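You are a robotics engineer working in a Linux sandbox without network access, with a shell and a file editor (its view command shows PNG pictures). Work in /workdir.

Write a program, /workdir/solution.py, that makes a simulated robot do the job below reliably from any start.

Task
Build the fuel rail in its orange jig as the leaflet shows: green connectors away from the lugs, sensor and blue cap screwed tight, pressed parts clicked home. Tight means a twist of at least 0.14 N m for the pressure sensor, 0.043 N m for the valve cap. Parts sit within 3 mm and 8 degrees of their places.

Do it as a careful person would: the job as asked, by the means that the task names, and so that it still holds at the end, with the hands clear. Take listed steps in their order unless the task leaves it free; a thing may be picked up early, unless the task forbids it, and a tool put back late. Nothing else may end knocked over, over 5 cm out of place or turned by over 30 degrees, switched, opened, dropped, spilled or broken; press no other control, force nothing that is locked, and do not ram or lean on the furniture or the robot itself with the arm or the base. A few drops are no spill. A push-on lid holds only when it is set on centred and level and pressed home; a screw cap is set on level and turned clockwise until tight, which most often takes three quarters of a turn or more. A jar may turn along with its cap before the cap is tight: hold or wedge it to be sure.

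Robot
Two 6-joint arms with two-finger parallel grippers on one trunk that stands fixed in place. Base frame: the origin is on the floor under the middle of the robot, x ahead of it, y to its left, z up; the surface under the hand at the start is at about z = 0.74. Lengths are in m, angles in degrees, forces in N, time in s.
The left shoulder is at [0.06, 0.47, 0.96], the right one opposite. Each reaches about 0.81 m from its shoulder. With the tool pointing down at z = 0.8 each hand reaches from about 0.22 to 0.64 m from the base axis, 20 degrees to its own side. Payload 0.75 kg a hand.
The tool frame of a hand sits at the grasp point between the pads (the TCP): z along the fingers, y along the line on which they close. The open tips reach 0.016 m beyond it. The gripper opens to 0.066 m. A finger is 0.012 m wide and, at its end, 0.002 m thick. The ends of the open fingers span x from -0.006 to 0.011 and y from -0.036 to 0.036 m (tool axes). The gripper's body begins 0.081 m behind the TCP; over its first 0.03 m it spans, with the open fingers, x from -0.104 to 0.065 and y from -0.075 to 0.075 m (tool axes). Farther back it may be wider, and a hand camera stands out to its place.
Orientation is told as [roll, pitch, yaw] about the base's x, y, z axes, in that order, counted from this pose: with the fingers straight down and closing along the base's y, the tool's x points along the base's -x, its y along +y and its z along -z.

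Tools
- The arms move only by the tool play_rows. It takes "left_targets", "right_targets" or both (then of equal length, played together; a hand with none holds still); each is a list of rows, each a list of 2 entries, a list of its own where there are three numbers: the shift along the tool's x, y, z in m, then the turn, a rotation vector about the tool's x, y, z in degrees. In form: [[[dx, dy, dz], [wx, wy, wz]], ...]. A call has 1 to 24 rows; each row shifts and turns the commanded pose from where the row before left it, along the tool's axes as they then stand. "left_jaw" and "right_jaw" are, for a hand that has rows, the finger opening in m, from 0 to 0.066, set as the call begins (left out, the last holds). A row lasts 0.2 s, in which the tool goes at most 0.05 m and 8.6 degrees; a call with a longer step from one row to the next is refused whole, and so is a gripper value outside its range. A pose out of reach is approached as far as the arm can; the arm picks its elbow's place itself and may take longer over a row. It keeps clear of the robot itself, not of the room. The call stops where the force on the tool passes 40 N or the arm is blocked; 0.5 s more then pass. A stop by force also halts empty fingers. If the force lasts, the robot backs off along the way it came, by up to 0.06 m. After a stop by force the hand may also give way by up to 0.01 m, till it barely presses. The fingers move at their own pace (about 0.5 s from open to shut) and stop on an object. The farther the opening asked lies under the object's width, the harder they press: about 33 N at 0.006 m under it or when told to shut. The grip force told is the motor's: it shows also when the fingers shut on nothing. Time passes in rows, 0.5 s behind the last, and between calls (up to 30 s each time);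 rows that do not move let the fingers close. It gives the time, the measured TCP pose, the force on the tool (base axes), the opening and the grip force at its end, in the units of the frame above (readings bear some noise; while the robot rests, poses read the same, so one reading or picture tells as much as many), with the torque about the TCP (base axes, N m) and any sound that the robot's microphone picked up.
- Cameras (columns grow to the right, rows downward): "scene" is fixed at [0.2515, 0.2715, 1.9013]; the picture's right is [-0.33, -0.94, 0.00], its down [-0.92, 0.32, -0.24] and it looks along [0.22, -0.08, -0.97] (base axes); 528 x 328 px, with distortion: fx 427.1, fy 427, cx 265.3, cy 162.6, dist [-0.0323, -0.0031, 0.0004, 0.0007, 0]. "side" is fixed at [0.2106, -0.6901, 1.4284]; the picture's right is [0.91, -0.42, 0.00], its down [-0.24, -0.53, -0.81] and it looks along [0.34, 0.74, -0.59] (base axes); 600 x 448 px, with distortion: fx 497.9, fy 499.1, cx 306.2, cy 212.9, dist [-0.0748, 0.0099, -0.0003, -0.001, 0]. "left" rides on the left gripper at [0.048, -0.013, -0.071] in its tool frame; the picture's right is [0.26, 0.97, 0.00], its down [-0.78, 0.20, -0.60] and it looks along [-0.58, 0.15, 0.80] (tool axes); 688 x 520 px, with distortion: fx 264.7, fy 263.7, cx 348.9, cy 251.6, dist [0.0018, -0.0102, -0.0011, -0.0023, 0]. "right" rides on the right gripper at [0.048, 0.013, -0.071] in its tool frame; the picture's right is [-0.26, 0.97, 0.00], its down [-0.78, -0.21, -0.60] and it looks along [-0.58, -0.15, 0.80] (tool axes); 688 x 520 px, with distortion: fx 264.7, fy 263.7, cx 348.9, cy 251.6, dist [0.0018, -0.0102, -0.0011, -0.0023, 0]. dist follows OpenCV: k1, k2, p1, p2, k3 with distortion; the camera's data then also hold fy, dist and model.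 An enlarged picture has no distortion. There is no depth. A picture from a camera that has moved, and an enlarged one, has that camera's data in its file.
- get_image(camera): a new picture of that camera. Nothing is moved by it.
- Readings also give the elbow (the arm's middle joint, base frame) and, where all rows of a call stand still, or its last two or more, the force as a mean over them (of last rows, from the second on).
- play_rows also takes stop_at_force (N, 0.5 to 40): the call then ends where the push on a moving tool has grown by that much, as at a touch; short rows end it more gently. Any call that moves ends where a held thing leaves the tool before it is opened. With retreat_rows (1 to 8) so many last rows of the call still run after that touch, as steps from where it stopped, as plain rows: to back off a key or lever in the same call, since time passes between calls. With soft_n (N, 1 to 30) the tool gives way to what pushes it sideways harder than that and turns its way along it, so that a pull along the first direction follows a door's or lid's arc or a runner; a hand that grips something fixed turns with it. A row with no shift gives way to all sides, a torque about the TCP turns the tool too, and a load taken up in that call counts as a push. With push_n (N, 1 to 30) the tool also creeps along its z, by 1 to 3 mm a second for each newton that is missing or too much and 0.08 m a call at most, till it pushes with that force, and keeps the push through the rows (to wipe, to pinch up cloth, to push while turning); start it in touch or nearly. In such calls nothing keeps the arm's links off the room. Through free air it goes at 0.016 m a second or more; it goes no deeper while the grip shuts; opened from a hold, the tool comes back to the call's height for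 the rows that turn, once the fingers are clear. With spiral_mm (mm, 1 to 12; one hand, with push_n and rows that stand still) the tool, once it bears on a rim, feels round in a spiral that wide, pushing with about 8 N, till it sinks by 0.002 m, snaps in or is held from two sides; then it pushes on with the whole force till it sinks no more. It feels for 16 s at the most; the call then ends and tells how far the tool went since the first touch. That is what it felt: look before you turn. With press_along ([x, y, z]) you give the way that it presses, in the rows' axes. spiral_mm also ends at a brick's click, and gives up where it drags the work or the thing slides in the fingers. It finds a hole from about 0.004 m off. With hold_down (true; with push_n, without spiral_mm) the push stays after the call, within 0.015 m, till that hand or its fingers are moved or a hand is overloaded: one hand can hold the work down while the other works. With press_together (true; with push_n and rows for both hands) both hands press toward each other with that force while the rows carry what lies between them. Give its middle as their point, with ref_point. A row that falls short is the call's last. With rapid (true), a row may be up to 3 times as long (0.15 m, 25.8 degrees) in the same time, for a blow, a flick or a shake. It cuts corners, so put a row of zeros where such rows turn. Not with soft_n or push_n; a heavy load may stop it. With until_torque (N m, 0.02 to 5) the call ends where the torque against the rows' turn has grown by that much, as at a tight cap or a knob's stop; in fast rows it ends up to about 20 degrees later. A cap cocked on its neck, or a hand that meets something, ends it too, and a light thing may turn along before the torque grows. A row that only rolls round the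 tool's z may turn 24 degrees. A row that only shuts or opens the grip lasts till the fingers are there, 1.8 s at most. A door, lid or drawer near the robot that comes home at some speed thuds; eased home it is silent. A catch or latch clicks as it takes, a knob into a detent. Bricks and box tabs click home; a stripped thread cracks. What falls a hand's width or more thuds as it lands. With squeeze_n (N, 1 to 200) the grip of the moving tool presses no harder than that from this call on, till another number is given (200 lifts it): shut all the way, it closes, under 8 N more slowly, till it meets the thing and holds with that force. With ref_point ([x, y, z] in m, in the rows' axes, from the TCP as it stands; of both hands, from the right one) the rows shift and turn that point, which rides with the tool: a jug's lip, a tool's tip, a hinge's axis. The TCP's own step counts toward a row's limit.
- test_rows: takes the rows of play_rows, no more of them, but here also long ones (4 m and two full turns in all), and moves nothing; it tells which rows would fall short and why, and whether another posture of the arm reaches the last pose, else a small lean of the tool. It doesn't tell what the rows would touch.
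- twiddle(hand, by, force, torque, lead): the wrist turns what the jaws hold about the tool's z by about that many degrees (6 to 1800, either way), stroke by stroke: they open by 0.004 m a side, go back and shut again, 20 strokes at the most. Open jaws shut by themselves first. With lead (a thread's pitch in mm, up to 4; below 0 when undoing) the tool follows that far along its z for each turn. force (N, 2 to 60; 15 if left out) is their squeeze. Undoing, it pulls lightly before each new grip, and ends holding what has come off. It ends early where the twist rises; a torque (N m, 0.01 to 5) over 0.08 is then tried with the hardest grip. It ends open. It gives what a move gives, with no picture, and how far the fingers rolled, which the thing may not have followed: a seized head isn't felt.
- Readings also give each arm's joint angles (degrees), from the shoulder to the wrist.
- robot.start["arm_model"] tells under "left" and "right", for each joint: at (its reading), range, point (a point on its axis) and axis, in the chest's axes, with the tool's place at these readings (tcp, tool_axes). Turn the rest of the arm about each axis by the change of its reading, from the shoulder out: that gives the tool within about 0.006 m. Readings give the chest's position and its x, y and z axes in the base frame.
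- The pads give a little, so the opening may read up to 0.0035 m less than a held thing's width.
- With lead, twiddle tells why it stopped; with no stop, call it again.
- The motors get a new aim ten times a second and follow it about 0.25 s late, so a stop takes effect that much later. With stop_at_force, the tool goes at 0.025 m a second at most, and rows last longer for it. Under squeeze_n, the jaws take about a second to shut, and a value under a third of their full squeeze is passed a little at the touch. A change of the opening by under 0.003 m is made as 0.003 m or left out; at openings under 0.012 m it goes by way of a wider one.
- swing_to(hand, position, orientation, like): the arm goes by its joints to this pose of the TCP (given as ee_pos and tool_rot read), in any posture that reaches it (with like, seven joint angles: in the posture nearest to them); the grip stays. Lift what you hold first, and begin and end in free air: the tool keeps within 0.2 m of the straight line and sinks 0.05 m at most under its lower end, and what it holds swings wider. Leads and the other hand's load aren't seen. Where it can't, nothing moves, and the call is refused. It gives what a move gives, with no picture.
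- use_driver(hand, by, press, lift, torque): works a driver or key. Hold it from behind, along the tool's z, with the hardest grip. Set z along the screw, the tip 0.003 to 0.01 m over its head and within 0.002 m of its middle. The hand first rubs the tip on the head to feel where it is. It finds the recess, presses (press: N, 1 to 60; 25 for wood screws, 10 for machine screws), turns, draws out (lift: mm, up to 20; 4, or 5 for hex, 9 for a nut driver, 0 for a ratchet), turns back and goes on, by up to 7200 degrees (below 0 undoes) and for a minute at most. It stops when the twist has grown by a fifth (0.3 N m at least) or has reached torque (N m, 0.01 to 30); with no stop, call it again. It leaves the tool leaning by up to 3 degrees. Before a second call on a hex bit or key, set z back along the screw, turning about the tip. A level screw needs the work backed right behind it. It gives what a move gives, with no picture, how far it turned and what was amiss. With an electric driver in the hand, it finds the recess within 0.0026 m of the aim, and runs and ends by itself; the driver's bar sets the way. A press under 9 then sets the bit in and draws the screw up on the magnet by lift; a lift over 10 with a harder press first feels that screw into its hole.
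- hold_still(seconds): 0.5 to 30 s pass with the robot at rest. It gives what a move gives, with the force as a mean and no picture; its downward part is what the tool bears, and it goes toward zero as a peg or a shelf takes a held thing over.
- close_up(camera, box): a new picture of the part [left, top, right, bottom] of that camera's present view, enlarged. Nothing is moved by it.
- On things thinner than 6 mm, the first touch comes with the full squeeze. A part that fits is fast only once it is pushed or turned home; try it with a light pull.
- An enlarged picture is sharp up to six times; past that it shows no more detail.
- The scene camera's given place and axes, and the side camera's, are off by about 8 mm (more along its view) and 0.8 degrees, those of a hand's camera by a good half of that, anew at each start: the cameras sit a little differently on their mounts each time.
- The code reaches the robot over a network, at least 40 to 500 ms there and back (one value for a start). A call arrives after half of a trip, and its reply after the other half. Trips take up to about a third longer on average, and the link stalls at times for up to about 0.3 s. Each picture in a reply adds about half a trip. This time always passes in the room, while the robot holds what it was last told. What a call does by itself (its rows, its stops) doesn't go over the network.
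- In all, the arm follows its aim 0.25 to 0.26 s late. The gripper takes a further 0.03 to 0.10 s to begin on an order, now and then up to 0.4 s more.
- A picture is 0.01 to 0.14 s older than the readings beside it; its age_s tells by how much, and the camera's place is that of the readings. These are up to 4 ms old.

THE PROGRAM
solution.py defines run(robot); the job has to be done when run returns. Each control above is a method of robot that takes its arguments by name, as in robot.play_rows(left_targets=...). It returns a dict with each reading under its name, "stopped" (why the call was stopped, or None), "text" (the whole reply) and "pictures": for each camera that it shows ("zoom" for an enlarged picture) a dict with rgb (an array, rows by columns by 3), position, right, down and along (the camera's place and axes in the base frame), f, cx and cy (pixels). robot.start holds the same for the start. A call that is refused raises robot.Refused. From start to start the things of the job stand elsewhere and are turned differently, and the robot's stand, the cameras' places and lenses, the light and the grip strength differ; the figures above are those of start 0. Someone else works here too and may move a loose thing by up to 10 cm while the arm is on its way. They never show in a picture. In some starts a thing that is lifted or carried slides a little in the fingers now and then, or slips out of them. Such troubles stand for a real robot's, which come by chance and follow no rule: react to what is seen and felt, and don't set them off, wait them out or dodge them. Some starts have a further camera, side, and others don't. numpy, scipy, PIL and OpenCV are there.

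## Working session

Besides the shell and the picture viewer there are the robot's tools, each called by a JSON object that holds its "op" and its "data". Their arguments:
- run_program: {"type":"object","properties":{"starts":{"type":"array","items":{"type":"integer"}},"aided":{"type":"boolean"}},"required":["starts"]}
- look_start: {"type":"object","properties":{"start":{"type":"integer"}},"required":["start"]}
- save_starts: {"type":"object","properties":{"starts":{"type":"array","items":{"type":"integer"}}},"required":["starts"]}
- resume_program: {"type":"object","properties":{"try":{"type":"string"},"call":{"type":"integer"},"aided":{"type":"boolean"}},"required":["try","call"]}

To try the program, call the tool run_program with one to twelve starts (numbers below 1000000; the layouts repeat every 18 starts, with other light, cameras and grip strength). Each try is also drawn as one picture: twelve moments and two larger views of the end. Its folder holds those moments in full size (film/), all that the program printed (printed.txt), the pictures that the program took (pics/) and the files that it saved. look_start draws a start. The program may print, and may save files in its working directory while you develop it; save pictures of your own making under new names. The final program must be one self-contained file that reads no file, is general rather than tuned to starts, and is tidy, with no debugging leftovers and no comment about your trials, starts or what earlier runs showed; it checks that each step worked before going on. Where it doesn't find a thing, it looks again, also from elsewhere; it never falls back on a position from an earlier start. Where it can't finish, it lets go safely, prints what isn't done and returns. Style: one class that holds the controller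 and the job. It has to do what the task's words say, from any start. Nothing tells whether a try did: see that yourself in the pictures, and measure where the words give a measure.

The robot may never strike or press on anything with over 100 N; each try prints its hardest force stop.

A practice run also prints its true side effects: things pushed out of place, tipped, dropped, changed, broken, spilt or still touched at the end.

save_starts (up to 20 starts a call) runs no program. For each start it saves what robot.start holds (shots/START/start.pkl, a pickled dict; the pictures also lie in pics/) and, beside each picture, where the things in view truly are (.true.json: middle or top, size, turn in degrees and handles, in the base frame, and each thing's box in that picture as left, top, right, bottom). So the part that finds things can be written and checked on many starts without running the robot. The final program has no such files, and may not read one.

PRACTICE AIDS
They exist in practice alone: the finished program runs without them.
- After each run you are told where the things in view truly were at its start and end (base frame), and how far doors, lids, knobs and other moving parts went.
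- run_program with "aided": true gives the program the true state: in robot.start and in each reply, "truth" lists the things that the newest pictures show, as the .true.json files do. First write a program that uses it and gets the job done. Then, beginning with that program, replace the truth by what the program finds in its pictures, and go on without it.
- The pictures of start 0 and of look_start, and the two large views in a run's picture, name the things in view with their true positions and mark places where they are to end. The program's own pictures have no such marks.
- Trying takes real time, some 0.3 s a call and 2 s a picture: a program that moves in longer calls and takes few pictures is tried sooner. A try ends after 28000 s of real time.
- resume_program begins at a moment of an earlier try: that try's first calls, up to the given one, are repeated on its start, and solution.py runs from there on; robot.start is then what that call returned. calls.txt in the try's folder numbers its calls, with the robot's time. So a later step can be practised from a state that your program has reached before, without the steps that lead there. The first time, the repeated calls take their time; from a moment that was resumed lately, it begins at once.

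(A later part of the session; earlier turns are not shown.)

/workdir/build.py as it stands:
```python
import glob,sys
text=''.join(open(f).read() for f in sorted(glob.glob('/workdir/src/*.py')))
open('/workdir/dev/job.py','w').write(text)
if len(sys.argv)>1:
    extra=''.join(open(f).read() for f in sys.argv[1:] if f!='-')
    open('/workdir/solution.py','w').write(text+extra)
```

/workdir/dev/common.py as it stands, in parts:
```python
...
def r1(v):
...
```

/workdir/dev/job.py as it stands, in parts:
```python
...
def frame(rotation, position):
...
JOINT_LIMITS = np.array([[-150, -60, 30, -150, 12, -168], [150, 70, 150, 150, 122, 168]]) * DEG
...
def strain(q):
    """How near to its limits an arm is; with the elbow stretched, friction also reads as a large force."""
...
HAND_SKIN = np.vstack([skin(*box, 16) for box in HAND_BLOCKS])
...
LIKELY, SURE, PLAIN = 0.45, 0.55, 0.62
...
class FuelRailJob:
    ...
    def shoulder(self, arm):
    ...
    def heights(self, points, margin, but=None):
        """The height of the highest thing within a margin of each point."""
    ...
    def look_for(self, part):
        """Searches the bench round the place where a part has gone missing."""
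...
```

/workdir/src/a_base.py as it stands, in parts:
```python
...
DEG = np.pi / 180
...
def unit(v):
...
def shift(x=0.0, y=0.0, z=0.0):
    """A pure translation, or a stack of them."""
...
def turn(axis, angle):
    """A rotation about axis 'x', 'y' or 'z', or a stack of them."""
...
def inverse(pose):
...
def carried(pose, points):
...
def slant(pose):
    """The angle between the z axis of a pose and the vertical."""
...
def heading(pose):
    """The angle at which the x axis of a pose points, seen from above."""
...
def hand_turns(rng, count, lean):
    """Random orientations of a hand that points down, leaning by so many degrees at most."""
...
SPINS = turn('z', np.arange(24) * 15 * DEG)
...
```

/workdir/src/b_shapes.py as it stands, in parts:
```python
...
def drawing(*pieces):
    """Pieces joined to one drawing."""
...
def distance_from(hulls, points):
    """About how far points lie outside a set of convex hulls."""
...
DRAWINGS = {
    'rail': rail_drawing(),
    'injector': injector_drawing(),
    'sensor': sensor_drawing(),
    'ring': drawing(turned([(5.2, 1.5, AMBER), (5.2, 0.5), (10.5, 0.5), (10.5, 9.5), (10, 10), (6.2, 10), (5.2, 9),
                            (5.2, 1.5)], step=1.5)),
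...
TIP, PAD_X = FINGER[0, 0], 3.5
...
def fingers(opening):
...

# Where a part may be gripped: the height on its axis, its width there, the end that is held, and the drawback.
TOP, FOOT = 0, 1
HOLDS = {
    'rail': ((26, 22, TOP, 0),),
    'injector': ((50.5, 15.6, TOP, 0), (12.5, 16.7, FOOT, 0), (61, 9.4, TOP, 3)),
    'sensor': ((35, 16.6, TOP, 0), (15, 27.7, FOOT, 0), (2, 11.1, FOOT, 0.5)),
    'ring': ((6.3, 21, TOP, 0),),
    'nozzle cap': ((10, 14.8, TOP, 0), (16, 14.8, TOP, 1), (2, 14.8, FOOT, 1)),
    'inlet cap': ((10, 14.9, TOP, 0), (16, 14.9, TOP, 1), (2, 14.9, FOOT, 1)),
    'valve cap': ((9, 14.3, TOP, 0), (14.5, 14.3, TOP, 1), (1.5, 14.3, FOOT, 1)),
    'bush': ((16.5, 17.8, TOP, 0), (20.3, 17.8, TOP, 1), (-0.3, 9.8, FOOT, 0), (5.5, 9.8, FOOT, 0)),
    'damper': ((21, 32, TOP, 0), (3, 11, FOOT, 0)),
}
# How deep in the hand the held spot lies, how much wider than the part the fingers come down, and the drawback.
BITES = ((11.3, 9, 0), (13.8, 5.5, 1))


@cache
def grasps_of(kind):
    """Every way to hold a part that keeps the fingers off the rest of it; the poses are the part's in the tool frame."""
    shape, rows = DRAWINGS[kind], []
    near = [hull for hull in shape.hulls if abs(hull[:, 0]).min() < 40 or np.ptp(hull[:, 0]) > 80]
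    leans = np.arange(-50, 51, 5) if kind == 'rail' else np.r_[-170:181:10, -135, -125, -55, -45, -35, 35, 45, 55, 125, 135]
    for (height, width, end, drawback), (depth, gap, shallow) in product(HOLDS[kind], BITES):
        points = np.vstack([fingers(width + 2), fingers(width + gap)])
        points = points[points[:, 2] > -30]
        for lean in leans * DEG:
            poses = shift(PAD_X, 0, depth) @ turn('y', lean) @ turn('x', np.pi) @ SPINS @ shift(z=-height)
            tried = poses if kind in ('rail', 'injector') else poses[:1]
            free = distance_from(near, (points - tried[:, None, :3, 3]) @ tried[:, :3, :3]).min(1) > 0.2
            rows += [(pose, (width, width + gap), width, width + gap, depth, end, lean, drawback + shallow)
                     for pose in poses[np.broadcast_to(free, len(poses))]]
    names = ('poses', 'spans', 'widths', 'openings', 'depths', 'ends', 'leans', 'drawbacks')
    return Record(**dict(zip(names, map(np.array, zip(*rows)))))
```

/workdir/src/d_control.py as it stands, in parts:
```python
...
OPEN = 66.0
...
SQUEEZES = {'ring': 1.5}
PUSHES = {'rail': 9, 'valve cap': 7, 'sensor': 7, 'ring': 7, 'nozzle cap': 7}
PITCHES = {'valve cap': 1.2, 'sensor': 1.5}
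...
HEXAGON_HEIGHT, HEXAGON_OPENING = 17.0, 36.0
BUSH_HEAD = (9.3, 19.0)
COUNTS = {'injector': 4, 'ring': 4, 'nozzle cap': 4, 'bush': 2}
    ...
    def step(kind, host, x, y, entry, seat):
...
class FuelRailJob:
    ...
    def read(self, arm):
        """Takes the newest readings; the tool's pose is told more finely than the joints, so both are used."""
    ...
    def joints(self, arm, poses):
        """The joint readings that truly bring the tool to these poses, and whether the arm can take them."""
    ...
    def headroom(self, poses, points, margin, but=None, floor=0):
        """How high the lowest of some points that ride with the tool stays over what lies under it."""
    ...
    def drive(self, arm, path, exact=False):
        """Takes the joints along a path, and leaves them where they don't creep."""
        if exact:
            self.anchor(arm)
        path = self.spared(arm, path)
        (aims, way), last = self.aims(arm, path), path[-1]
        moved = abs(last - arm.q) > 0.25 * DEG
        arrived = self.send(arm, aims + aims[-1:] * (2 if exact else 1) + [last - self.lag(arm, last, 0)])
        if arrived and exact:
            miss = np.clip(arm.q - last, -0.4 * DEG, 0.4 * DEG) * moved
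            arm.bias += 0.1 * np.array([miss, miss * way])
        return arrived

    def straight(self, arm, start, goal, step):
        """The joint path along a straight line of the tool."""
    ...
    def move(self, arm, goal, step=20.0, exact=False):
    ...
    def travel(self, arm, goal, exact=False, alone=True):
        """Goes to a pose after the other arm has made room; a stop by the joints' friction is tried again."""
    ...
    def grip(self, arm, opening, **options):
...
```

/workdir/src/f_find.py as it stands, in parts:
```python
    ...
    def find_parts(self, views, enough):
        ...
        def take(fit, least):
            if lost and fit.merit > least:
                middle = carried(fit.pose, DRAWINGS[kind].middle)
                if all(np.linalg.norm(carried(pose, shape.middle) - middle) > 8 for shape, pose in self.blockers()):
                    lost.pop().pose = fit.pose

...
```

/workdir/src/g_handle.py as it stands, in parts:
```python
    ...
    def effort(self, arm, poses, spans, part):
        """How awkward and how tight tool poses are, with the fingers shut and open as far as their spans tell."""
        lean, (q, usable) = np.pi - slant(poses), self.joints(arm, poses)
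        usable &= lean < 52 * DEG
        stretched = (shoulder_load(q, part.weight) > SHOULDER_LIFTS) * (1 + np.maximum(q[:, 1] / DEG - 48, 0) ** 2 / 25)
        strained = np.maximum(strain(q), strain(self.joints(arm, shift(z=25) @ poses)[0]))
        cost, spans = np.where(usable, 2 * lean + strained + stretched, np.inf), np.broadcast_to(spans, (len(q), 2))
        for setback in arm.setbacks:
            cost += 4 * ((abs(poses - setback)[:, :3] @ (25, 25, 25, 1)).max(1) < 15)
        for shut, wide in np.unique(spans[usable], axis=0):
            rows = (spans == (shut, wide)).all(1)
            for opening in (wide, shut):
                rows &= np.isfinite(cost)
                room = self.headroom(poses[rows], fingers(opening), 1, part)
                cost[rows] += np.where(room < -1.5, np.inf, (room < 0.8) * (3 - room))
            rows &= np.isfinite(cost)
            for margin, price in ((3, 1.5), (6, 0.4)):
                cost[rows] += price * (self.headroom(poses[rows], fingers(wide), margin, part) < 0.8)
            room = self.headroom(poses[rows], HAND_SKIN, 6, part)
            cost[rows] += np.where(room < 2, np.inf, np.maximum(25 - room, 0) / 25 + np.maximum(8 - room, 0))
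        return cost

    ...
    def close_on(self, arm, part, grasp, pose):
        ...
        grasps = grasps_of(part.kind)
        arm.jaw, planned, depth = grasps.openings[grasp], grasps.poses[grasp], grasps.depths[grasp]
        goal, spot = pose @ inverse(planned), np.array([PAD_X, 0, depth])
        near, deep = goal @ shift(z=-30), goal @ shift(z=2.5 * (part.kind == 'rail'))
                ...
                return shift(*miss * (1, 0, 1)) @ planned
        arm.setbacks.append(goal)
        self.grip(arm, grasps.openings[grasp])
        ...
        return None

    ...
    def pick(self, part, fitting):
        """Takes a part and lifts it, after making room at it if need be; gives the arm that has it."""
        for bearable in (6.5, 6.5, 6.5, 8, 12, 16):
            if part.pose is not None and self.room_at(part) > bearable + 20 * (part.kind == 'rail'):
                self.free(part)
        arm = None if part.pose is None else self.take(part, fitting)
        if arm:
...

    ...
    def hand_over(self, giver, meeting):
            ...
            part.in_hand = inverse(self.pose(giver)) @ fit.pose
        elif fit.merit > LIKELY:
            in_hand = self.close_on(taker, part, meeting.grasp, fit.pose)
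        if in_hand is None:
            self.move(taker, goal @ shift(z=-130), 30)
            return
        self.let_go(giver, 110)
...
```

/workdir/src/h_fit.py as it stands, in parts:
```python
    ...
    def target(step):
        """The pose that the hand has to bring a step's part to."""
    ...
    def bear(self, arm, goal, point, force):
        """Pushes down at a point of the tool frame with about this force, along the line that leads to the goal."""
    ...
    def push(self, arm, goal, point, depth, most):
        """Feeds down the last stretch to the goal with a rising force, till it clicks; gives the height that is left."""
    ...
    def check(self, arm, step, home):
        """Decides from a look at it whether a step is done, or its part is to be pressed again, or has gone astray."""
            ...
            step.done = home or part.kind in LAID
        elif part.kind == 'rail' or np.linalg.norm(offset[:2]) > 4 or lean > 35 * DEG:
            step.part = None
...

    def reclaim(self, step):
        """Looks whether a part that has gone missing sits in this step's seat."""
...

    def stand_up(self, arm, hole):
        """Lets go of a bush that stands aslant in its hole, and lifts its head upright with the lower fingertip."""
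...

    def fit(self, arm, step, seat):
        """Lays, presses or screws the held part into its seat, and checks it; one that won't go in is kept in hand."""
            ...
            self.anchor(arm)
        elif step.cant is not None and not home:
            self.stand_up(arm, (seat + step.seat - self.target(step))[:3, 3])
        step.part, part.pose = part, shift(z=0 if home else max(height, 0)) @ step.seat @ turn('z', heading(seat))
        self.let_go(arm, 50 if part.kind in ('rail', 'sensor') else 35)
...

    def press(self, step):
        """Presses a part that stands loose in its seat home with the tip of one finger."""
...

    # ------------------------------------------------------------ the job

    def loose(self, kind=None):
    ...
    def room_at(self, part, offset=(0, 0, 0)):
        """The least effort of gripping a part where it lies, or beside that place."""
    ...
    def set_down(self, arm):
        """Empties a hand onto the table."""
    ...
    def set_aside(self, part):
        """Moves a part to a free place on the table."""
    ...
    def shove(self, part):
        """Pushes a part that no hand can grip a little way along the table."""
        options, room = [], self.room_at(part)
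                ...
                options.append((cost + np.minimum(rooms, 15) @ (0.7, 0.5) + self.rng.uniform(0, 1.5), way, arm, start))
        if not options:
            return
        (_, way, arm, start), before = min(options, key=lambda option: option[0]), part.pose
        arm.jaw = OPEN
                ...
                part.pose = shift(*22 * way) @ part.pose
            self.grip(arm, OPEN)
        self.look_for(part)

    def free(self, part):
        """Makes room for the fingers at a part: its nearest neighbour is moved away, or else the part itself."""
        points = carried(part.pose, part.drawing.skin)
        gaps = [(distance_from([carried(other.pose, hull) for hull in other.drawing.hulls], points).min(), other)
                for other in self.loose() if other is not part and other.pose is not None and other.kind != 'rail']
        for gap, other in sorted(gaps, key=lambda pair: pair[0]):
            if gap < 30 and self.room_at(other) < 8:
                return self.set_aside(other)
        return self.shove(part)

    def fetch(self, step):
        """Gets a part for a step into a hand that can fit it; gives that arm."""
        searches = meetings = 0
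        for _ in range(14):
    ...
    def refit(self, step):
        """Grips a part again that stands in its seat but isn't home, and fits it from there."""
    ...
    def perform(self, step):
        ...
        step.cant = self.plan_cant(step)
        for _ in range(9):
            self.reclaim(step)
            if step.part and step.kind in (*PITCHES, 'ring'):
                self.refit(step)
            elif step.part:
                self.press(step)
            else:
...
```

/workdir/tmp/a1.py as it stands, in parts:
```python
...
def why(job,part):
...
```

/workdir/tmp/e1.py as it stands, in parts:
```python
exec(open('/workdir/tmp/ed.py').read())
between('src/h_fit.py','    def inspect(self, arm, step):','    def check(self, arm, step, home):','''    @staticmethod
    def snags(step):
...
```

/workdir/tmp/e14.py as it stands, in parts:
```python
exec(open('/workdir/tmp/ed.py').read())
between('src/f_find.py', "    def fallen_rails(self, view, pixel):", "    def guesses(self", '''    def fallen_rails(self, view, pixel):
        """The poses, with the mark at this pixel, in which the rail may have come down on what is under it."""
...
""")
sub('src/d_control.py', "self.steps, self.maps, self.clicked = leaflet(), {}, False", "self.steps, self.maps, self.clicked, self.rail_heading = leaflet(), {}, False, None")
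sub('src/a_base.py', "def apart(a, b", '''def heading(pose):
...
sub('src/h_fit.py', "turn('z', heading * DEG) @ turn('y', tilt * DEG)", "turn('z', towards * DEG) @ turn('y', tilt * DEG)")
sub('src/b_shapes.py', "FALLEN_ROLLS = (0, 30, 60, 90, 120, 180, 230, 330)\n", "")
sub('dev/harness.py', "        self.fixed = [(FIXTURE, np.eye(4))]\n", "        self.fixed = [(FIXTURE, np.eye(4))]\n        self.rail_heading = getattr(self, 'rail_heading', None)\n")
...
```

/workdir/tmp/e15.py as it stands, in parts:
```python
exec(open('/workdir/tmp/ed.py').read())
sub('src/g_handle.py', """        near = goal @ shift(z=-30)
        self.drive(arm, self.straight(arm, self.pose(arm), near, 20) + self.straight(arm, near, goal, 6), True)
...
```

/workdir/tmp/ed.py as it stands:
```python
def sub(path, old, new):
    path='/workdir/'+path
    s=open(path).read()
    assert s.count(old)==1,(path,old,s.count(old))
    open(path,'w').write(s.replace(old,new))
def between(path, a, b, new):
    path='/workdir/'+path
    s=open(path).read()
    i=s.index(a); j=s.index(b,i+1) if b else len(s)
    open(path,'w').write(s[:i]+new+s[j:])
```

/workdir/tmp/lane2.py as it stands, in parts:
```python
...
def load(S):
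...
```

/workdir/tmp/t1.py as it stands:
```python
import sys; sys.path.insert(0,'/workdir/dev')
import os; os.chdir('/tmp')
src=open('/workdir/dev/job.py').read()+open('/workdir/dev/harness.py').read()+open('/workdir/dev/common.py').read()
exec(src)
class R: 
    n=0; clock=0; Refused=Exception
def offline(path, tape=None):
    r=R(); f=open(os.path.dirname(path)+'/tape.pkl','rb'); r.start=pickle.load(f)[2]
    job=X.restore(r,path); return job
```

```bash
cd /workdir; cat > tmp/e2.py <<'E'
exec(open('/workdir/tmp/ed.py').read())
# bias bound
sub('src/d_control.py',"            arm.bias += 0.1 * np.array([miss, miss * way])","            arm.bias = np.clip(arm.bias + 0.1 * np.array([miss, miss * way]), -0.2 * DEG, 0.2 * DEG)")
sub('src/d_control.py',"BUSH_HEAD = (9.3, 19.0)","BUSH_HEAD = (9.0, 16.0)")
# end to end grasps
sub('src/b_shapes.py',"TOP, FOOT = 0, 1\n","TOP, FOOT, BOTH = range(3)\n")
sub('src/b_shapes.py',"(2, 11.1, FOOT, 0.5)),","(2, 11.1, FOOT, 0.5), (22.5, 45, BOTH, 1)),")
sub('src/b_shapes.py',"(2, 14.8, FOOT, 1)),","(2, 14.8, FOOT, 1), (9.2, 17.6, BOTH, 1)),")
sub('src/b_shapes.py',"(2, 14.9, FOOT, 1)),","(2, 14.9, FOOT, 1), (9.2, 17.6, BOTH, 1)),")
sub('src/b_shapes.py',"(1.5, 14.3, FOOT, 1)),","(1.5, 14.3, FOOT, 1), (8.2, 15.6, BOTH, 1)),")
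sub('src/b_shapes.py',"(5.5, 9.8, FOOT, 0)),","(5.5, 9.8, FOOT, 0),\n             (11, 22.1, BOTH, 1)),")
sub('src/b_shapes.py',"(3, 11, FOOT, 0)),","(3, 11, FOOT, 0), (16.1, 31.9, BOTH, 1)),")
sub('src/b_shapes.py',"""        for lean in leans * DEG:
            poses = shift(PAD_X, 0, depth) @ turn('y', lean) @ turn('x', np.pi) @ SPINS @ shift(z=-height)
""","""        for lean in np.array([90, -90]) * DEG if end == BOTH else leans * DEG:
            turned_part = turn('x', lean) if end == BOTH else turn('y', lean) @ turn('x', np.pi)
            poses = shift(PAD_X, 0, depth) @ turned_part @ SPINS @ shift(z=-height)
""")
# effort
sub('src/g_handle.py',"""            for opening in (wide, shut):
                rows &= np.isfinite(cost)
                room = self.headroom(poses[rows], fingers(opening), 1, part)
                cost[rows] += np.where(room < -1.5, np.inf, (room < 0.8) * (3 - room))
""","""            for opening, give in ((wide, 2.8), (shut, 1.5)):
                rows &= np.isfinite(cost)
                room = self.headroom(poses[rows], fingers(opening), 1, part)
                cost[rows] += np.where(room < -give, np.inf, (room < 0.8) * (3 - room))
""")
between('src/g_handle.py',"        goal, spot = pose @ inverse(planned)","        arm.setbacks.append(goal)","""        goal, spot, long = pose @ inverse(planned), np.array([PAD_X, 0, depth]), part.kind == 'rail'
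        aim = goal @ shift(z=2.5 * long)
        for back in (30, 12):
            near = aim @ shift(z=-back)
            self.drive(arm, self.straight(arm, self.pose(arm), near, 20) + self.straight(arm, near, aim, 6), True)
            miss = carried(inverse(self.pose(arm)) @ goal, spot) - spot
            if miss[2] > 7 or (miss[2] < (TIP - depth) / 2 and (long or np.hypot(miss[0], miss[2]) < 1.6)):
                break
            aim = aim @ shift(*miss)
        if np.linalg.norm(miss) < 7 and depth + miss[2] < TIP + 0.5:
            self.grip(arm, 0.0, squeeze_n=SQUEEZES.get(part.kind, 200))
            if -6 < arm.opening - grasps.widths[grasp] < 2.5:
                return shift(*miss * (1, 0, 1)) @ planned
""")
sub('src/g_handle.py',"""        for bearable in (6.5, 6.5, 6.5, 8, 12, 16):
            if part.pose is not None and self.room_at(part) > bearable + 20 * (part.kind == 'rail'):
                self.free(part)
""","""        for _ in range(5):
            if part.pose is None or not self.free(part):
                break
""")
between('src/h_fit.py',"    def free(self, part):","    def fetch(self, step):",'''    def free(self, part):
        """Makes room for the fingers at a part by moving a neighbour, or else the part; tells whether it moved any."""
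        room, points = self.room_at(part), carried(part.pose, part.drawing.skin)
        tightness = room - 20 * (part.kind == 'rail')
        gaps = [(distance_from([carried(other.pose, hull) for hull in other.drawing.hulls], points).min(), other)
                for other in self.loose() if other is not part and other.pose is not None and other.kind != 'rail']
        for gap, other in sorted(gaps, key=lambda pair: pair[0]):
            if tightness > 6.5 and gap < 30 and self.room_at(other) < 8:
                self.set_aside(other)
                return True
        return tightness > 15 and self.shove(part)

''')
sub('src/h_fit.py','''        """Pushes a part that no hand can grip a little way along the table."""''','''        """Pushes a part that no hand can grip a little way along the table; tells whether there was a way to."""''')
sub('src/h_fit.py',"        if not options:\n            return\n","        if not options:\n            return False\n")
sub('src/h_fit.py',"            self.grip(arm, OPEN)\n        self.look_for(part)\n","            self.grip(arm, OPEN)\n        self.look_for(part)\n        return True\n")
# bush and ring recovery
between('src/h_fit.py',"    def stand_up(self, arm, hole):","    def fit(self, arm, step, seat):","")
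sub('src/h_fit.py',"""        elif step.cant is not None and not home:
            self.stand_up(arm, (seat + step.seat - self.target(step))[:3, 3])
""","")
between('src/h_fit.py',"    def press(self, step):","    # ------------------------------------------------------------ the job",'''    def plan_touch(self, part, start, end, way=None):
        """The arm, its first pose and its fingertip for a stroke between two points, pushing down or a level way."""
        count = 4000
        poses, sides = hand_turns(self.rng, count, 35), self.rng.choice((-1, 1), count)
        tips = np.c_[PAD_X + np.clip(-40 * poses[:, 2, 0], -4, 4), sides * (OPEN / 2 + 1), np.full(count, TIP)]
        inward = -sides[:, None] * poses[:, :3, 1]
        if way is None:
            awry = 8 * abs(inward[:, 2])
        else:
            tips[:, :2] = np.c_[np.full(count, PAD_X), sides * OPEN / 2]
            awry = 25 * (1 - unit(inward * (1, 1, 0)) @ way) + 20 * np.maximum(-inward[:, 2], 0)
        poses[:, :3, 3] = start - (poses[:, :3, :3] @ tips[:, :, None])[:, :, 0]
        costs = np.array([self.effort(arm, shift(*end - start) @ poses, (OPEN, OPEN), part) + awry +
                          np.minimum(self.effort(arm, poses, (OPEN, OPEN), part), 10) / 2 +
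                          0.3 * abs(self.joints(arm, poses)[0] - arm.q).max(1) for arm in self.arms])
        index, k = np.unravel_index(costs.argmin(), costs.shape)
        self.arms[index].jaw = OPEN
        return self.arms[index] if costs.min() < np.inf else None, poses[k], tips[k]

    def stand_up(self, step):
        """Nudges the head of a bush that stands cocked in the mouth of its hole, so that it drops in."""
        part, (radius, height) = step.part, BUSH_HEAD
        outward = unit(part.pose[:3, 2] * (1, 1, 0))
        end = step.seat[:3, 3] + radius * outward + (0, 0, height)
        start = end + (4 + 20 * np.sin(slant(part.pose))) * outward
        arm, pose, _ = self.plan_touch(part, start, end, -outward)
        if arm and self.travel(arm, pose @ shift(z=-25)):
            self.move(arm, pose, 4, True)
            self.move(arm, shift(*end - start) @ pose, 2)
            self.move(arm, pose @ shift(z=-35), 10)
            self.check(arm, step, False)

    def press(self, step):
        """Presses a part that stands loose in its seat home with one fingertip; a ring is pressed on its high side."""
        part = step.part
        spot = np.r_[8 * unit(part.pose[2, :2]) * (part.kind == 'ring'), part.drawing.corners[:, 2].max()]
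        start, end = carried(part.pose, spot), carried(step.seat @ turn('z', heading(part.pose)), spot)
        arm, touch, tip = self.plan_touch(part, start, end)
        if arm and self.travel(arm, shift(z=15) @ touch):
            self.move(arm, shift(z=1) @ touch, 3, True)
            self.bear(arm, touch, tip, 4)
            self.push(arm, shift(*end - start) @ touch, tip, step.depth + 10, PUSHES.get(part.kind, 33))
            self.move(arm, self.pose(arm) @ shift(z=-35), 12)
            self.check(arm, step, self.clicked)

''')
sub('src/h_fit.py',"np.linalg.norm(offset[:2]) > 4 or lean > 35 * DEG:","np.linalg.norm(offset[:2]) > 5.5 or lean > 45 * DEG:")
sub('src/h_fit.py',"""        for _ in range(9):
            self.reclaim(step)
            if step.part and step.kind in (*PITCHES, 'ring'):
                self.refit(step)
            elif step.part:
""","""        for attempt in range(1, 13):
            for arm in self.arms if attempt % 4 == 0 else ():
                self.set_down(arm)
            self.reclaim(step)
            if step.part and (step.kind in PITCHES or attempt % 4 == 0):
                self.refit(step)
            elif step.part and step.kind == 'bush' and slant(step.part.pose) > 12 * DEG:
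                self.stand_up(step)
            elif step.part:
""")
E
python3 tmp/e2.py; python3 build.py; sed -n 86,95p src/a_base.py; cat > tmp/a2.py <<'E'
__name__='y'
exec(open('/workdir/tmp/a1.py').read())
job=offline('/workdir/runs/055_start63/state0546.pkl')
p=job.loose('bush')[0]; print(job.room_at(p)); why(job,p)
for k in DRAWINGS: g=grasps_of(k); print(k,len(g.ends),(g.ends==BOTH).sum())
job=offline('/workdir/runs/055_start52/state0672.pkl')
for p in job.loose('ring'):
    if p.pose[0,3]<-390 and p.pose[1,3]>200: p.pose=shift(-84,-131,0)
print(job.room_at(job.loose('injector')[0]))
E
python3 tmp/a2.py
```

```text
def heading(pose):
    """The angle at which the x axis of a pose points, seen from above."""
    return np.arctan2(pose[1, 0], pose[0, 0])


def apart(a, b, length, degrees):
    """Whether two poses of a part differ by more than so much, in place or in the direction of its axis."""
    return np.linalg.norm(a[:3, 3] - b[:3, 3]) > length or a[:3, 2] @ b[:3, 2] < np.cos(degrees * DEG)


inf
bush at [285.6 208.3  11. ] axis [ 0.87 -0.48 -0.13] base [ 711.8 -211.7  749.6]
right 136 room tip hand lean strain elbow wrist width depth glean drawback
[[ -6.4   0.5  22.7  39.9   0.6  47.5  34.   17.8  13.8 -60.    2. ]
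 [ -6.7   1.   11.8  39.9   0.6  48.1  33.   17.8  13.8  60.    1. ]
 [ -6.8   1.   23.2  39.9   0.8  45.8  34.7  17.8  13.8 -60.    1. ]
 [ -7.1   0.3  14.6  44.5   0.3  52.   30.   17.8  13.8 -55.    2. ]
 [ -7.1   0.5  11.4  39.9   0.5  49.7  32.3  17.8  13.8  60.    2. ]
 [ -5.6   1.1  35.   30.9   3.6  36.4  45.7  17.8  13.8  70.    2. ]
 [ -7.3   0.2   6.3  49.2   0.4  55.2  28.4  17.8  13.8 -50.    2. ]
 [ -7.7   0.6   6.8  49.2   0.4  53.9  28.7  17.8  13.8 -50.    1. ]
 [ -8.6   0.8  15.   44.5   0.4  50.5  30.5  17.8  13.8 -55.    1. ]
 [ -9.2  -1.3  21.3  39.9   1.   44.7  35.   17.8  11.3 -60.    0. ]]
rail 992 0
injector 3584 0
sensor 4752 96
ring 2208 0
nozzle cap 6720 96
inlet cap 6720 96
valve cap 6720 96
bush 5688 96
damper 3336 96
13.170720836375024
```

```bash
cd /workdir; cat > tmp/a2.py <<'E'
exec(open('/workdir/tmp/t1.py').read())
for f in ('055_start63/state0546','055_start45/state0509'):
  job=offline('/workdir/runs/%s.pkl'%f)
  part=job.loose('bush')[0]; g=grasps_of('bush'); arm=job.arms[1]
  print(part.pose[:3,2],r1(part.pose[:3,3]))
  for extra in (0,1.5,3):
    poses=part.pose@inverse(g.poses)@shift(z=-extra)
    q,us=job.joints(arm,poses); lean=(np.pi-slant(poses))/DEG
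    for k in np.flatnonzero(us&(lean<70)&(g.ends==BOTH)&(g.depths>13)):
        f=lambda o,m: job.headroom(poses[k],fingers(o),m,part)
        print(extra,r1(np.array((f(g.spans[k][1],1),f(g.spans[k][0],1),carried(poses[k],fingers(g.spans[k][1]))[:,2].min(),job.headroom(poses[k],HAND_SKIN,6,part),lean[k],strain(q[k]),g.depths[k]))),r1(q[k]/DEG))
E
python3 tmp/a2.py
```

```text
[ 0.87 -0.48 -0.13] [285.6 208.3  11. ]
[ 0.84 -0.54 -0.01] [286.6 208.8   9. ]
```

```bash
cd /workdir; cat > tmp/a3.py <<'E'
exec(open('/workdir/tmp/t1.py').read())
rng=np.random.default_rng(0)
for f in ('055_start45/state0509','055_start63/state0546'):
  job=offline('/workdir/runs/%s.pkl'%f)
  part=job.loose('bush')[0]; arm=job.arms[1]
  mid=carried(part.pose,(0,0,15)); ax=unit(part.pose[:3,2]*(1,1,0))
  pose=shift(mid[0],mid[1],8.9)@turn('z',np.arctan2(ax[1],ax[0]))@turn('y',np.pi/2)@shift(z=-15)
  n=200000
  h,lean,spin,depth=rng.uniform((6,-170,0,11),(21,170,360,17),(n,4)).T
  G=shift(PAD_X,0,depth)@turn('y',lean*DEG)@turn('x',np.pi)@turn('z',spin*DEG)@shift(z=-h)
  poses=pose@inverse(G)
  q,us=job.joints(arm,poses); L=(np.pi-slant(poses))/DEG
  rows=np.flatnonzero(us&(L<60)&(strain(q)<6))
  room=job.headroom(poses[rows],fingers(23.3),1,part); hand=job.headroom(poses[rows],HAND_SKIN,6,part)
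  # how far under the axis both pads reach within the head's length
  pad=np.array([(x,y,z) for y in (8.9,-8.9) for x in np.linspace(-1.5,8.5,6) for z in (15.8,13,10)])
  P=pad@np.swapaxes(G[rows,:3,:3],0,0)  if False else (pad-G[rows,None,:3,3])@G[rows,:3,:3]
  on=(P[...,2]>8.5)&(P[...,2]<21.4)
  down=unit(np.cross(np.cross([0,0,1.0],G[rows,2,:3]),[0,0,1.0]))
  reach=np.where(on,(P*down[:,None]).sum(-1),-9).max(1)
  ok=(hand>2)&(reach>0.5)
  out=np.c_[room,reach,hand,L[rows],strain(q[rows]),h[rows],lean[rows],depth[rows],np.degrees(np.arcsin(poses[rows,2,1])),q[rows,2]/DEG][ok]
  print('room reach hand lean strain h glean depth ytilt elbow'); print(out[np.argsort(-out[:,0]+out[:,4]/3)][:8].round(1))
E
python3 tmp/a3.py; sed -n '/^def strain/,$p' src/a_base.py
```

```text
room reach hand lean strain h glean depth ytilt elbow
[[ -0.    1.7  27.9  35.7   2.7   6.6 -57.5  16.9 -15.8  37.1]
 [ -0.7   3.2  10.4  50.5   1.   15.2 -39.5  16.9  -1.   46. ]
 [ -1.1   3.4  13.8  48.    1.   16.5 -42.1  16.2  -2.3  45.4]
 [ -1.1   3.8   9.   50.9   1.1  14.4 -39.1  15.9  -0.8  45.5]
 [ -1.    3.3  19.4  44.7   1.7  15.6 -45.4  16.1  -2.4  41.4]
 [ -0.9   2.2  29.8  37.5   2.1  10.8 -53.9  16.7 -10.9  38.7]
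 [ -1.4   3.6   4.1  54.1   0.9  17.4 -35.9  16.6   0.3  48.4]
 [ -1.3   4.3   6.1  52.6   1.1  16.  -37.4  15.3   0.3  46.1]]
room reach hand lean strain h glean depth ytilt elbow
[[ -1.    3.2  12.6  44.5   1.4  13.7 -46.2  16.1  -8.5  42.6]
 [ -1.3   4.    5.3  49.4   1.4  13.3 -40.9  15.5  -6.   43.7]
 [ -1.2   3.8   2.3  44.3   2.   13.4 -46.2  15.3  -6.9  39.9]
 [ -1.4   2.4  12.5  40.1   2.   14.5  50.5  16.9   7.8  40.1]
 [ -1.9   2.7  14.6  44.2   1.2  13.9 -46.5  16.9  -9.3  43.8]
 [ -1.9   2.9  12.7  44.4   1.5  14.2 -46.2  16.6  -8.2  42.5]
 [ -2.1   3.1   9.5  47.7   1.   16.3 -42.7  16.7  -7.2  45.5]
 [ -2.    2.2  26.5  39.4   1.3  16.6 -52.2  16.9 -12.1  42.8]]
def strain(q):
    """How near to its limits an arm is; with the elbow stretched, friction also reads as a large force."""
    _, _, elbow, forearm, wrist, roll = np.moveaxis(q / DEG, -1, 0)
    return (np.maximum(56 - elbow, 0) / 12) ** 2 + (np.maximum(38 - elbow, 0) / 2) ** 2 + (forearm / 100) ** 2 + \
        (roll / 160) ** 6 + (np.maximum(abs(wrist - 68) - 38, 0) / 17) ** 2
```

```bash
cd /workdir; cat > tmp/e3.py <<'E'
exec(open('/workdir/tmp/ed.py').read())
between('src/b_shapes.py',"# Where a part may be gripped:",None,'''# Where a part may be gripped: the height on its axis, its width there, the end that is held, and the drawback.
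# A hold that is neither by the top nor by the foot only serves to move the part to a better place.
TOP, FOOT, NEITHER = range(3)
HOLDS = {
    'rail': ((26, 22, TOP, 0),),
    'injector': ((50.5, 15.6, TOP, 0), (12.5, 16.7, FOOT, 0), (61, 9.4, TOP, 3)),
    'sensor': ((35, 16.6, TOP, 0), (15, 27.7, FOOT, 0), (2, 11.1, FOOT, 0.5)),
    'ring': ((6.3, 21, TOP, 0),),
    'nozzle cap': ((10, 14.8, TOP, 0), (16, 14.8, TOP, 1), (2, 14.8, FOOT, 1)),
    'inlet cap': ((10, 14.9, TOP, 0), (16, 14.9, TOP, 1), (2, 14.9, FOOT, 1)),
    'valve cap': ((9, 14.3, TOP, 0), (14.5, 14.3, TOP, 1), (1.5, 14.3, FOOT, 1)),
    'bush': ((16.5, 17.8, TOP, 0), (20.3, 17.8, TOP, 1), (-0.3, 9.8, FOOT, 0), (5.5, 9.8, FOOT, 0)),
    'damper': ((21, 32, TOP, 0), (3, 11, FOOT, 0)),
}
# How deep in the hand the held spot lies, how much wider than the part the fingers come down, and the drawback.
BITES = ((11.3, 9, 0), (13.8, 5.5, 1))
CORNER_BITE = (16.0, 5.5, 1.5)


def ways_to_hold(kind):
    """Each hold with a bite and the part's lean in the hand; also by the fingertips' corners, and from end to end."""
    slanting = np.array([-135, -125, -55, -45, -35, 35, 45, 55, 125, 135])
    leans = np.arange(-50, 51, 5) if kind == 'rail' else np.r_[-170:181:10, slanting]
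    for hold, bite, lean in product(HOLDS[kind], BITES, leans * DEG):
        yield hold, bite, lean, turn('y', lean) @ turn('x', np.pi)
    for (height, width, _, drawback), lean in product(HOLDS[kind][:kind != 'rail'], slanting * DEG):
        yield (height, width, NEITHER, drawback), CORNER_BITE, lean, turn('y', lean) @ turn('x', np.pi)
    length = DRAWINGS[kind].corners[:, 2].max()
    for bite, lean in product(BITES * (kind not in ('rail', 'injector', 'ring')), (90 * DEG, -90 * DEG)):
        yield (length / 2, length, NEITHER, 1), bite, lean, turn('x', lean)


@cache
def grasps_of(kind):
    """Every grasp that keeps the fingers off the rest of a part; the poses are the part's in the tool frame."""
    near = [hull for hull in DRAWINGS[kind].hulls if abs(hull[:, 0]).min() < 40 or np.ptp(hull[:, 0]) > 80]
    rows = []
    for (height, width, end, drawback), (depth, gap, shallow), lean, attitude in ways_to_hold(kind):
        points = np.vstack([fingers(width + 2), fingers(width + gap)])
        points = points[points[:, 2] > -30]
        poses = shift(PAD_X, 0, depth) @ attitude @ SPINS @ shift(z=-height)
        tried = poses if kind in ('rail', 'injector') else poses[:1]
        free = distance_from(near, (points - tried[:, None, :3, 3]) @ tried[:, :3, :3]).min(1) > 0.2
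        rows += [(pose, (width, width + gap), width, width + gap, depth, end, lean, drawback + shallow)
                 for pose in poses[np.broadcast_to(free, len(poses))]]
    names = ('poses', 'spans', 'widths', 'openings', 'depths', 'ends', 'leans', 'drawbacks')
    return Record(**dict(zip(names, map(np.array, zip(*rows)))))


def levelled(kind, pose):
    """A round part looks the same however it is spun: this spins it so that its y axis lies level."""
    return pose if kind in ('rail', 'injector', 'sensor') else pose @ turn('z', np.arctan2(pose[2, 1], pose[2, 0]))
''')
sub('src/f_find.py',"lost.pop().pose = fit.pose","lost.pop().pose = levelled(kind, fit.pose)")
sub('src/f_find.py',"""        if fit.merit > LIKELY:
            part.pose = fit.pose
        return fit.merit > LIKELY

    def covered""","""        if fit.merit > LIKELY:
            part.pose = levelled(part.kind, fit.pose) if abs(fit.pose[2, 2]) < 0.9 else fit.pose
        return fit.merit > LIKELY

    def covered""")
sub('src/g_handle.py',"        aim = goal @ shift(z=2.5 * long)\n","        aim, overlap = goal @ shift(z=2.5 * long), max(TIP - depth, 2.0)\n")
sub('src/g_handle.py',"(miss[2] < (TIP - depth) / 2 and (long","(miss[2] < overlap / 2 and (long")
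sub('src/g_handle.py',"depth + miss[2] < TIP + 0.5:","miss[2] < overlap + 0.5:")
sub('src/b_shapes.py','''    return pose if kind in ('rail', 'injector', 'sensor') else pose @ turn('z', np.arctan2(pose[2, 1], pose[2, 0]))''','''    lying = kind not in ('rail', 'injector', 'sensor') and abs(pose[2, 2]) < 0.9
    return pose @ turn('z', lying * np.arctan2(pose[2, 1], pose[2, 0]))''')
sub('src/b_shapes.py',"A round part looks the same however it is spun: this spins it so that its y axis lies level.","A round part looks the same however it is spun: this spins one that lies so that its y axis is level.")
sub('src/f_find.py',"levelled(part.kind, fit.pose) if abs(fit.pose[2, 2]) < 0.9 else fit.pose","levelled(part.kind, fit.pose)")
E
python3 tmp/e3.py; python3 build.py; cat > tmp/a2.py <<'E'
exec(open('/workdir/tmp/t1.py').read())
t=time.process_time()
for k in DRAWINGS: g=grasps_of(k); print(k,len(g.ends),(g.ends==NEITHER).sum())
print(time.process_time()-t)
for f in ('055_start63/state0546','055_start45/state0509','052_start27/state0463'):
  job=offline('/workdir/runs/%s.pkl'%f)
  part=job.loose('bush')[0]; g=grasps_of('bush'); arm=job.arms[1]
  part.pose=levelled('bush',part.pose)
  c=job.effort(arm,part.pose@inverse(g.poses),g.spans,part)+g.drawbacks
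  for k in np.argsort(c)[:3]: print(f,'%.1f'%c[k],g.depths[k],g.leans[k]/DEG,g.ends[k])
E
python3 tmp/a2.py
```

```text
rail 992 0
injector 3770 186
sensor 4896 240
ring 2448 240
nozzle cap 6960 336
inlet cap 6960 336
valve cap 6960 336
bush 5928 336
damper 3576 336
9.602769687999999
055_start63/state0546 inf 11.3 -170.0 0
055_start63/state0546 inf 11.3 -170.0 0
055_start63/state0546 inf 11.3 -170.0 0
055_start45/state0509 16.3 13.8 -40.0 0
055_start45/state0509 inf 13.8 -90.0 2
055_start45/state0509 inf 13.8 -90.0 2
052_start27/state0463 inf 11.3 -170.0 0
052_start27/state0463 inf 11.3 -170.0 0
052_start27/state0463 inf 11.3 -170.0 0
```

```bash
cd /workdir; cat > tmp/a2.py <<'E'
exec(open('/workdir/tmp/t1.py').read())
for f in ('055_start63/state0546','055_start45/state0509','052_start27/state0463'):
  job=offline('/workdir/runs/%s.pkl'%f)
  part=job.loose('bush')[0]; g=grasps_of('bush'); arm=job.arms[1]
  part.pose=levelled('bush',part.pose); print(f,part.pose[:3,2],r1(part.pose[:3,3]))
  poses=part.pose@inverse(g.poses)
  q,us=job.joints(arm,poses); lean=(np.pi-slant(poses))/DEG
  for k in np.flatnonzero(us&(lean<60)&(g.depths>15)&(abs(poses[:,2,1])<0.1)):
        f=lambda o,m: job.headroom(poses[k],fingers(o),m,part)
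        print(r1(np.array((f(g.spans[k][1],1),f(g.spans[k][0],1),job.headroom(poses[k],HAND_SKIN,6,part),lean[k],strain(q[k]),g.leans[k]/DEG))),r1(q[k]/DEG))
E
python3 tmp/a2.py
```

```text
055_start63/state0546 [ 0.87 -0.48 -0.13] [285.6 208.3  11. ]
055_start45/state0509 [ 0.84 -0.54 -0.01] [286.6 208.8   9. ]
[ -2.2  -2.2   1.2  55.6   0.8 -35. ] [ 12.2  68.6  49.1  68.4  40.1 -92.8]
[ -3.5  -3.5 -25.2  55.6   0.7  35. ] [12.  68.5 50.8 71.1 39.4 84. ]
[-1.2 -1.2 -0.3 45.6  1.5 45. ] [ 13.6  69.3  43.   47.8  42.9 106.8]
052_start27/state0463 [ 0.84 -0.53 -0.02] [285.5 208.9   8.3]
[ -2.1  -2.1  -0.4  56.1   1.  -35. ] [ 12.1  69.6  47.5  68.1  41.2 -92.5]
[ -4.4  -4.4 -27.2  56.1   0.8  35. ] [11.9 69.3 49.6 71.1 40.1 84. ]
[-2.1 -2.1 -2.3 46.1  1.7 45. ] [ 13.6  70.   41.9  48.2  43.5 106.4]
```

```bash
cd /workdir; cat > tmp/a2.py <<'E'
exec(open('/workdir/tmp/t1.py').read())
print(JOINT_LIMITS/DEG)
for f in ('055_start45/state0509',):
  job=offline('/workdir/runs/%s.pkl'%f)
  part=job.loose('bush')[0]; g=grasps_of('bush'); arm=job.arms[1]
  part.pose=levelled('bush',part.pose); print(f,part.pose[:3,2],r1(part.pose[:3,3]))
  poses=part.pose@inverse(g.poses)
  q,us=job.joints(arm,poses); lean=(np.pi-slant(poses))/DEG
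  for k in np.flatnonzero((lean<60)&(g.depths>15)&(abs(poses[:,2,1])<0.1)&(abs(g.leans)<1.2)):
        f=lambda o,m: job.headroom(poses[k],fingers(o),m,part)
        print(us[k],r1(np.array((f(g.spans[k][1],1),f(g.spans[k][0],1),job.headroom(poses[k],HAND_SKIN,6,part),lean[k],strain(q[k]),g.leans[k]/DEG))),r1(q[k]/DEG))
E
python3 tmp/a2.py
```

```text
[[-150.  -60.   30. -150.   12. -168.]
 [ 150.   70.  150.  150.  122.  168.]]
055_start45/state0509 [ 0.84 -0.54 -0.01] [286.6 208.8   9. ]
False [  0.    1.8  35.8  35.6  12.4 -55. ] [ 15.8  71.5  32.2  29.3  53.5 -54.9]
False [ -0.7  -0.1  18.6  45.6   2.  -45. ] [ 13.9  70.2  39.8  45.5  44.7 -70.1]
True [ -2.2  -2.2   1.2  55.6   0.8 -35. ] [ 12.2  68.6  49.1  68.4  40.1 -92.8]
True [ -3.5  -3.5 -25.2  55.6   0.7  35. ] [12.  68.5 50.8 71.1 39.4 84. ]
True [-1.2 -1.2 -0.3 45.6  1.5 45. ] [ 13.6  69.3  43.   47.8  42.9 106.8]
False [ 0.   1.1 25.  35.6 12.6 55. ] [ 15.4  72.   32.2  29.8  52.6 124.3]
```

```bash
cd /workdir; python3 - <<'E'
import pickle
s=pickle.load(open('shots/0/start.pkl','rb'))
m=s['arm_model']['right']
print([ (j['range']) for j in (m['joints'] if 'joints' in m else m.values()) if isinstance(j,dict) and 'range' in j])
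E
grep -n "JOINT_LIMITS" src/*.py | cut -c1-170
```

```text
[]
src/a_base.py:113:JOINT_LIMITS = np.array([[-150, -60, 30, -150, 12, -168], [150, 70, 150, 150, 122, 168]]) * DEG
src/d_control.py:111:        return q, reached & ((q > JOINT_LIMITS[0]) & (q < JOINT_LIMITS[1])).all(-1)
src/d_control.py:323:                    held[2] = max(held[2], JOINT_LIMITS[0, 2] + 8 * DEG)
src/d_control.py:409:        return next((path for path, lack in routes if lack < 8 and np.max(path, axis=0)[4] < JOINT_LIMITS[1, 4]), None)
```

```bash
cd /workdir; python3 - <<'E'
import pickle
s=pickle.load(open('shots/0/start.pkl','rb'))
m=s['arm_model']['right']
print(str(m)[:900])
E
python3 - <<'E'
import pickle,glob,numpy as np
np.set_printoptions(precision=1,suppress=True,linewidth=200)
def load(f):
    out=[]
    with open(f,'rb') as h:
        try:
            while True: out.append(pickle.load(h))
        except EOFError: pass
    return out
rows=[]
for f in sorted(glob.glob('/workdir/runs/05[2-6]*/drives.pkl')):
    for x in load(f):
        if x[5][-1][1]>np.radians(67.5): rows.append((np.degrees(x[5][-1][1]),np.degrees(x[7][1]),x[2],np.degrees(x[7][2])))
print(np.array(sorted(rows))[-14:])
E
```

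```text
{'at': [63.2, 34.68, 0.0, 42.53, 0.05, 103.69, 63.11], 'range': [[-175.0, 175.0], [-104.0, 70.0], [0.0, 0.0], [2.0, 178.0], [-175.0, 175.0], [-105.0, 126.0], [-175.0, 175.0]], 'point': [[0.06, -0.47, -0.0481], [0.06, -0.47, 0.0], [0.06, -0.47, 0.0], [0.159, -0.2739, 0.2128], [0.247, -0.0998, 0.2571], [0.2909, -0.0128, 0.2792], [0.2901, -0.0142, 0.1745]], 'axis': [[0.0, 0.0, 1.0], [-0.8926, 0.4509, 0.0], [0.0, 0.0, 0.0], [-0.8926, 0.4509, 0.0], [0.4397, 0.8705, 0.2213], [-0.8927, 0.4507, 0.0008], [-0.0078, -0.0137, -0.9999]], 'slides': [False, False, False, False, False, False, False], 'tcp': [0.2895, -0.0155, 0.0795], 'tool_axes': [[-1.0, -0.001, 0.0071], [-0.0011, 0.9999, -0.0137], [-0.007, -0.0137, -0.9999]]}
[[68.7 68.4  1.  36.6]
 [68.8 68.7  1.  40.3]
 [68.9 69.   1.  39.2]
 [69.1 68.9  1.  34.2]
 [69.2 69.2  1.  40.7]
 [69.2 69.6  1.  32.4]
 [69.3 69.1  1.  41.4]
 [69.5 69.4  1.  39.3]
 [69.6 69.4  1.  40.6]
 [69.7 69.2  1.  42.6]
 [70.  70.3  1.  42. ]
 [70.  70.   1.  38.6]
 [70.5 66.2  1.  38.5]
 [73.1 70.5  1.  36.8]]
```

```bash
cd /workdir; cat > tmp/e4.py <<'E'
exec(open('/workdir/tmp/ed.py').read())
sub('src/a_base.py',"[150, 70, 150, 150, 122, 168]","[150, 70.5, 150, 150, 122, 168]")
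between('src/a_base.py',"    _, _, elbow, forearm, wrist, roll = np.moveaxis(q / DEG, -1, 0)",None,'''    _, shoulder, elbow, forearm, wrist, roll = np.moveaxis(q / DEG, -1, 0)
    excesses = ((shoulder - 69.5) / 0.7, (56 - elbow) / 12, (38 - elbow) / 2, (abs(wrist - 68) - 38) / 17)
    return (np.maximum(excesses, 0) ** 2).sum(0) + (forearm / 100) ** 2 + (roll / 160) ** 6
''')
E
python3 tmp/e4.py; python3 build.py; cat > tmp/a2.py <<'E'
exec(open('/workdir/tmp/t1.py').read())
for f in ('055_start63/state0546','055_start45/state0509','052_start27/state0463'):
  job=offline('/workdir/runs/%s.pkl'%f)
  part=job.loose('bush')[0]; g=grasps_of('bush'); arm=job.arms[1]
  part.pose=levelled('bush',part.pose); print(f,part.pose[:3,2],r1(part.pose[:3,3]))
  poses=part.pose@inverse(g.poses)
  c=job.effort(arm,poses,g.spans,part)+g.drawbacks
  for k in np.argsort(c)[:3]: print(f,'%.1f'%c[k],g.depths[k],g.leans[k]/DEG,g.ends[k], r1(job.joints(arm,poses[k])[0]/DEG))
E
python3 tmp/a2.py
```

```text
055_start63/state0546 [ 0.87 -0.48 -0.13] [285.6 208.3  11. ]
055_start63/state0546 inf 11.3 -170.0 0 [ 31.   82.3  32.3 -57.6 145.3 129.3]
055_start63/state0546 inf 11.3 -170.0 0 [ 31.5  82.3  32.3 -59.2 143.4 113.1]
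055_start63/state0546 inf 11.3 -170.0 0 [ 31.9  82.1  32.3 -60.  141.4  97.7]
055_start45/state0509 [ 0.84 -0.54 -0.01] [286.6 208.8   9. ]
055_start45/state0509 15.0 16.0 -45.0 2 [ 13.9  70.2  39.8  45.5  44.7 -70.1]
055_start45/state0509 16.3 13.8 -40.0 0 [ 13.2  69.5  44.4  56.3  41.5 -80.7]
055_start45/state0509 inf 13.8 -90.0 2 [  16.2   70.2   32.2   22.8   98.7 -132.5]
052_start27/state0463 [ 0.84 -0.53 -0.02] [285.5 208.9   8.3]
052_start27/state0463 inf 11.3 -170.0 0 [ 30.4  83.5  32.4 -61.7 150.2 126.4]
052_start27/state0463 inf 11.3 -170.0 0 [ 30.8  83.5  32.4 -63.4 148.3 110.1]
052_start27/state0463 inf 11.3 -170.0 0 [ 31.3  83.4  32.4 -63.9 146.2  94.7]
```

```bash
cd /workdir; cat > tmp/a2.py <<'E'
exec(open('/workdir/tmp/t1.py').read())
job=offline('/workdir/runs/055_start63/state0546.pkl')
part=job.loose('bush')[0]
for Y in (198,208,218,228,240,255):
    row=[]
    for X in (296,310,325,345):
        r=[]
        for yaw in (-90,-60,-30,0,30,60):
            part.pose=shift(X,Y,8.9)@turn('z',yaw*DEG)@turn('y',np.pi/2)@shift(z=-11)
            r.append(job.room_at(part))
        row.append(' '.join('%3.0f'%x for x in r))
    print(Y,' | '.join(row))
E
python3 tmp/a2.py
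```

```text
198  13   6 inf inf inf  14 |   3  13 inf  13  10  11 |   3   3   3   8   9   3 |   1   1   2   3   3   2
208   4   3  10  14   4  15 |   3   3   6  12   5  13 |   3   3   6 inf   5   3 |   2   3   9   6   3   2
218   5   3  14 inf   7   7 |   4   5 inf inf   9   4 |   4 inf inf inf   4   3 |   5 inf inf inf inf   5
228   7   6 inf inf  15  14 | inf inf inf inf   4  10 | inf inf inf inf inf   7 | inf inf inf inf inf inf
240 inf inf inf inf inf inf | inf inf inf inf inf inf | inf inf inf inf inf inf | inf inf inf inf inf inf
255 inf inf inf inf inf inf | inf inf inf inf inf inf | inf inf inf inf inf inf | inf inf inf inf inf inf
```

```bash
cd /workdir; cat > tmp/a2.py <<'E'
exec(open('/workdir/tmp/t1.py').read())
job=offline('/workdir/runs/055_start63/state0546.pkl')
part=job.loose('bush')[0]
print(r1(job.shoulder(job.arms[1])), r1(job.shoulder(job.arms[0])))
for Y in range(280,170,-10):
    print(Y,' '.join('%3d'%job.heights(np.array([X,Y,0.]),0,part) for X in range(260,400,10)))
E
python3 tmp/a2.py
```

```text
[ 569.8 -449.9  220.3] [-373.2 -439.5  219.2]
280   0   0   0   0   0 103 127 135 143 143 151 151 159  23
270   0   0   0   0   0  87 103 111 119 119 127 127 143   0
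260   0   0   0   0   0  63  87  95 103 103 111 111 119   0
250   0   0   0   0   0  47  63  71  79  79  87  87 103   0
240   0   0   0   0   0  23  39  55  63  63  71  71  71   0
230   0   0   0   0   0   0   0  31  39  39  47  47  55   0
220   0   0   0   0   0   0   0   0  23  23  31  31  31   0
210   0   0   0   0   0   0   0   0   0   0   0   0   0   0
200   0   0   0   0   0   0   0   0   0   0   0   0   0   0
190   0   0   0   0   0   0   0   0   0   0   0   0   0   0
180   0  11   6   6   6  11   0   0   0   0   0   0   0   0
```

```bash
cd /workdir; ls runs/055_start63/film | head -20; python3 - <<'E'
import cv2,glob
a=cv2.imread(sorted(glob.glob('/workdir/shots/9/pics/*side*.png'))[0]) if glob.glob('/workdir/shots/9/pics/*side*.png') else None
b=cv2.imread(sorted(glob.glob('/workdir/shots/9/pics/*scene*.png'))[0])
cv2.imwrite('/workdir/tmp/m.png',cv2.resize(b,None,fx=2.2,fy=2.2,interpolation=cv2.INTER_CUBIC))
E
```

```text
00_0s.png
01_43s.png
02_79s.png
03_138s.png
04_230s.png
05_343s.png
06_481s.png
07_662s.png
08_862s.png
09_1063s.png
10_1245s.png
11_1445s.png
```

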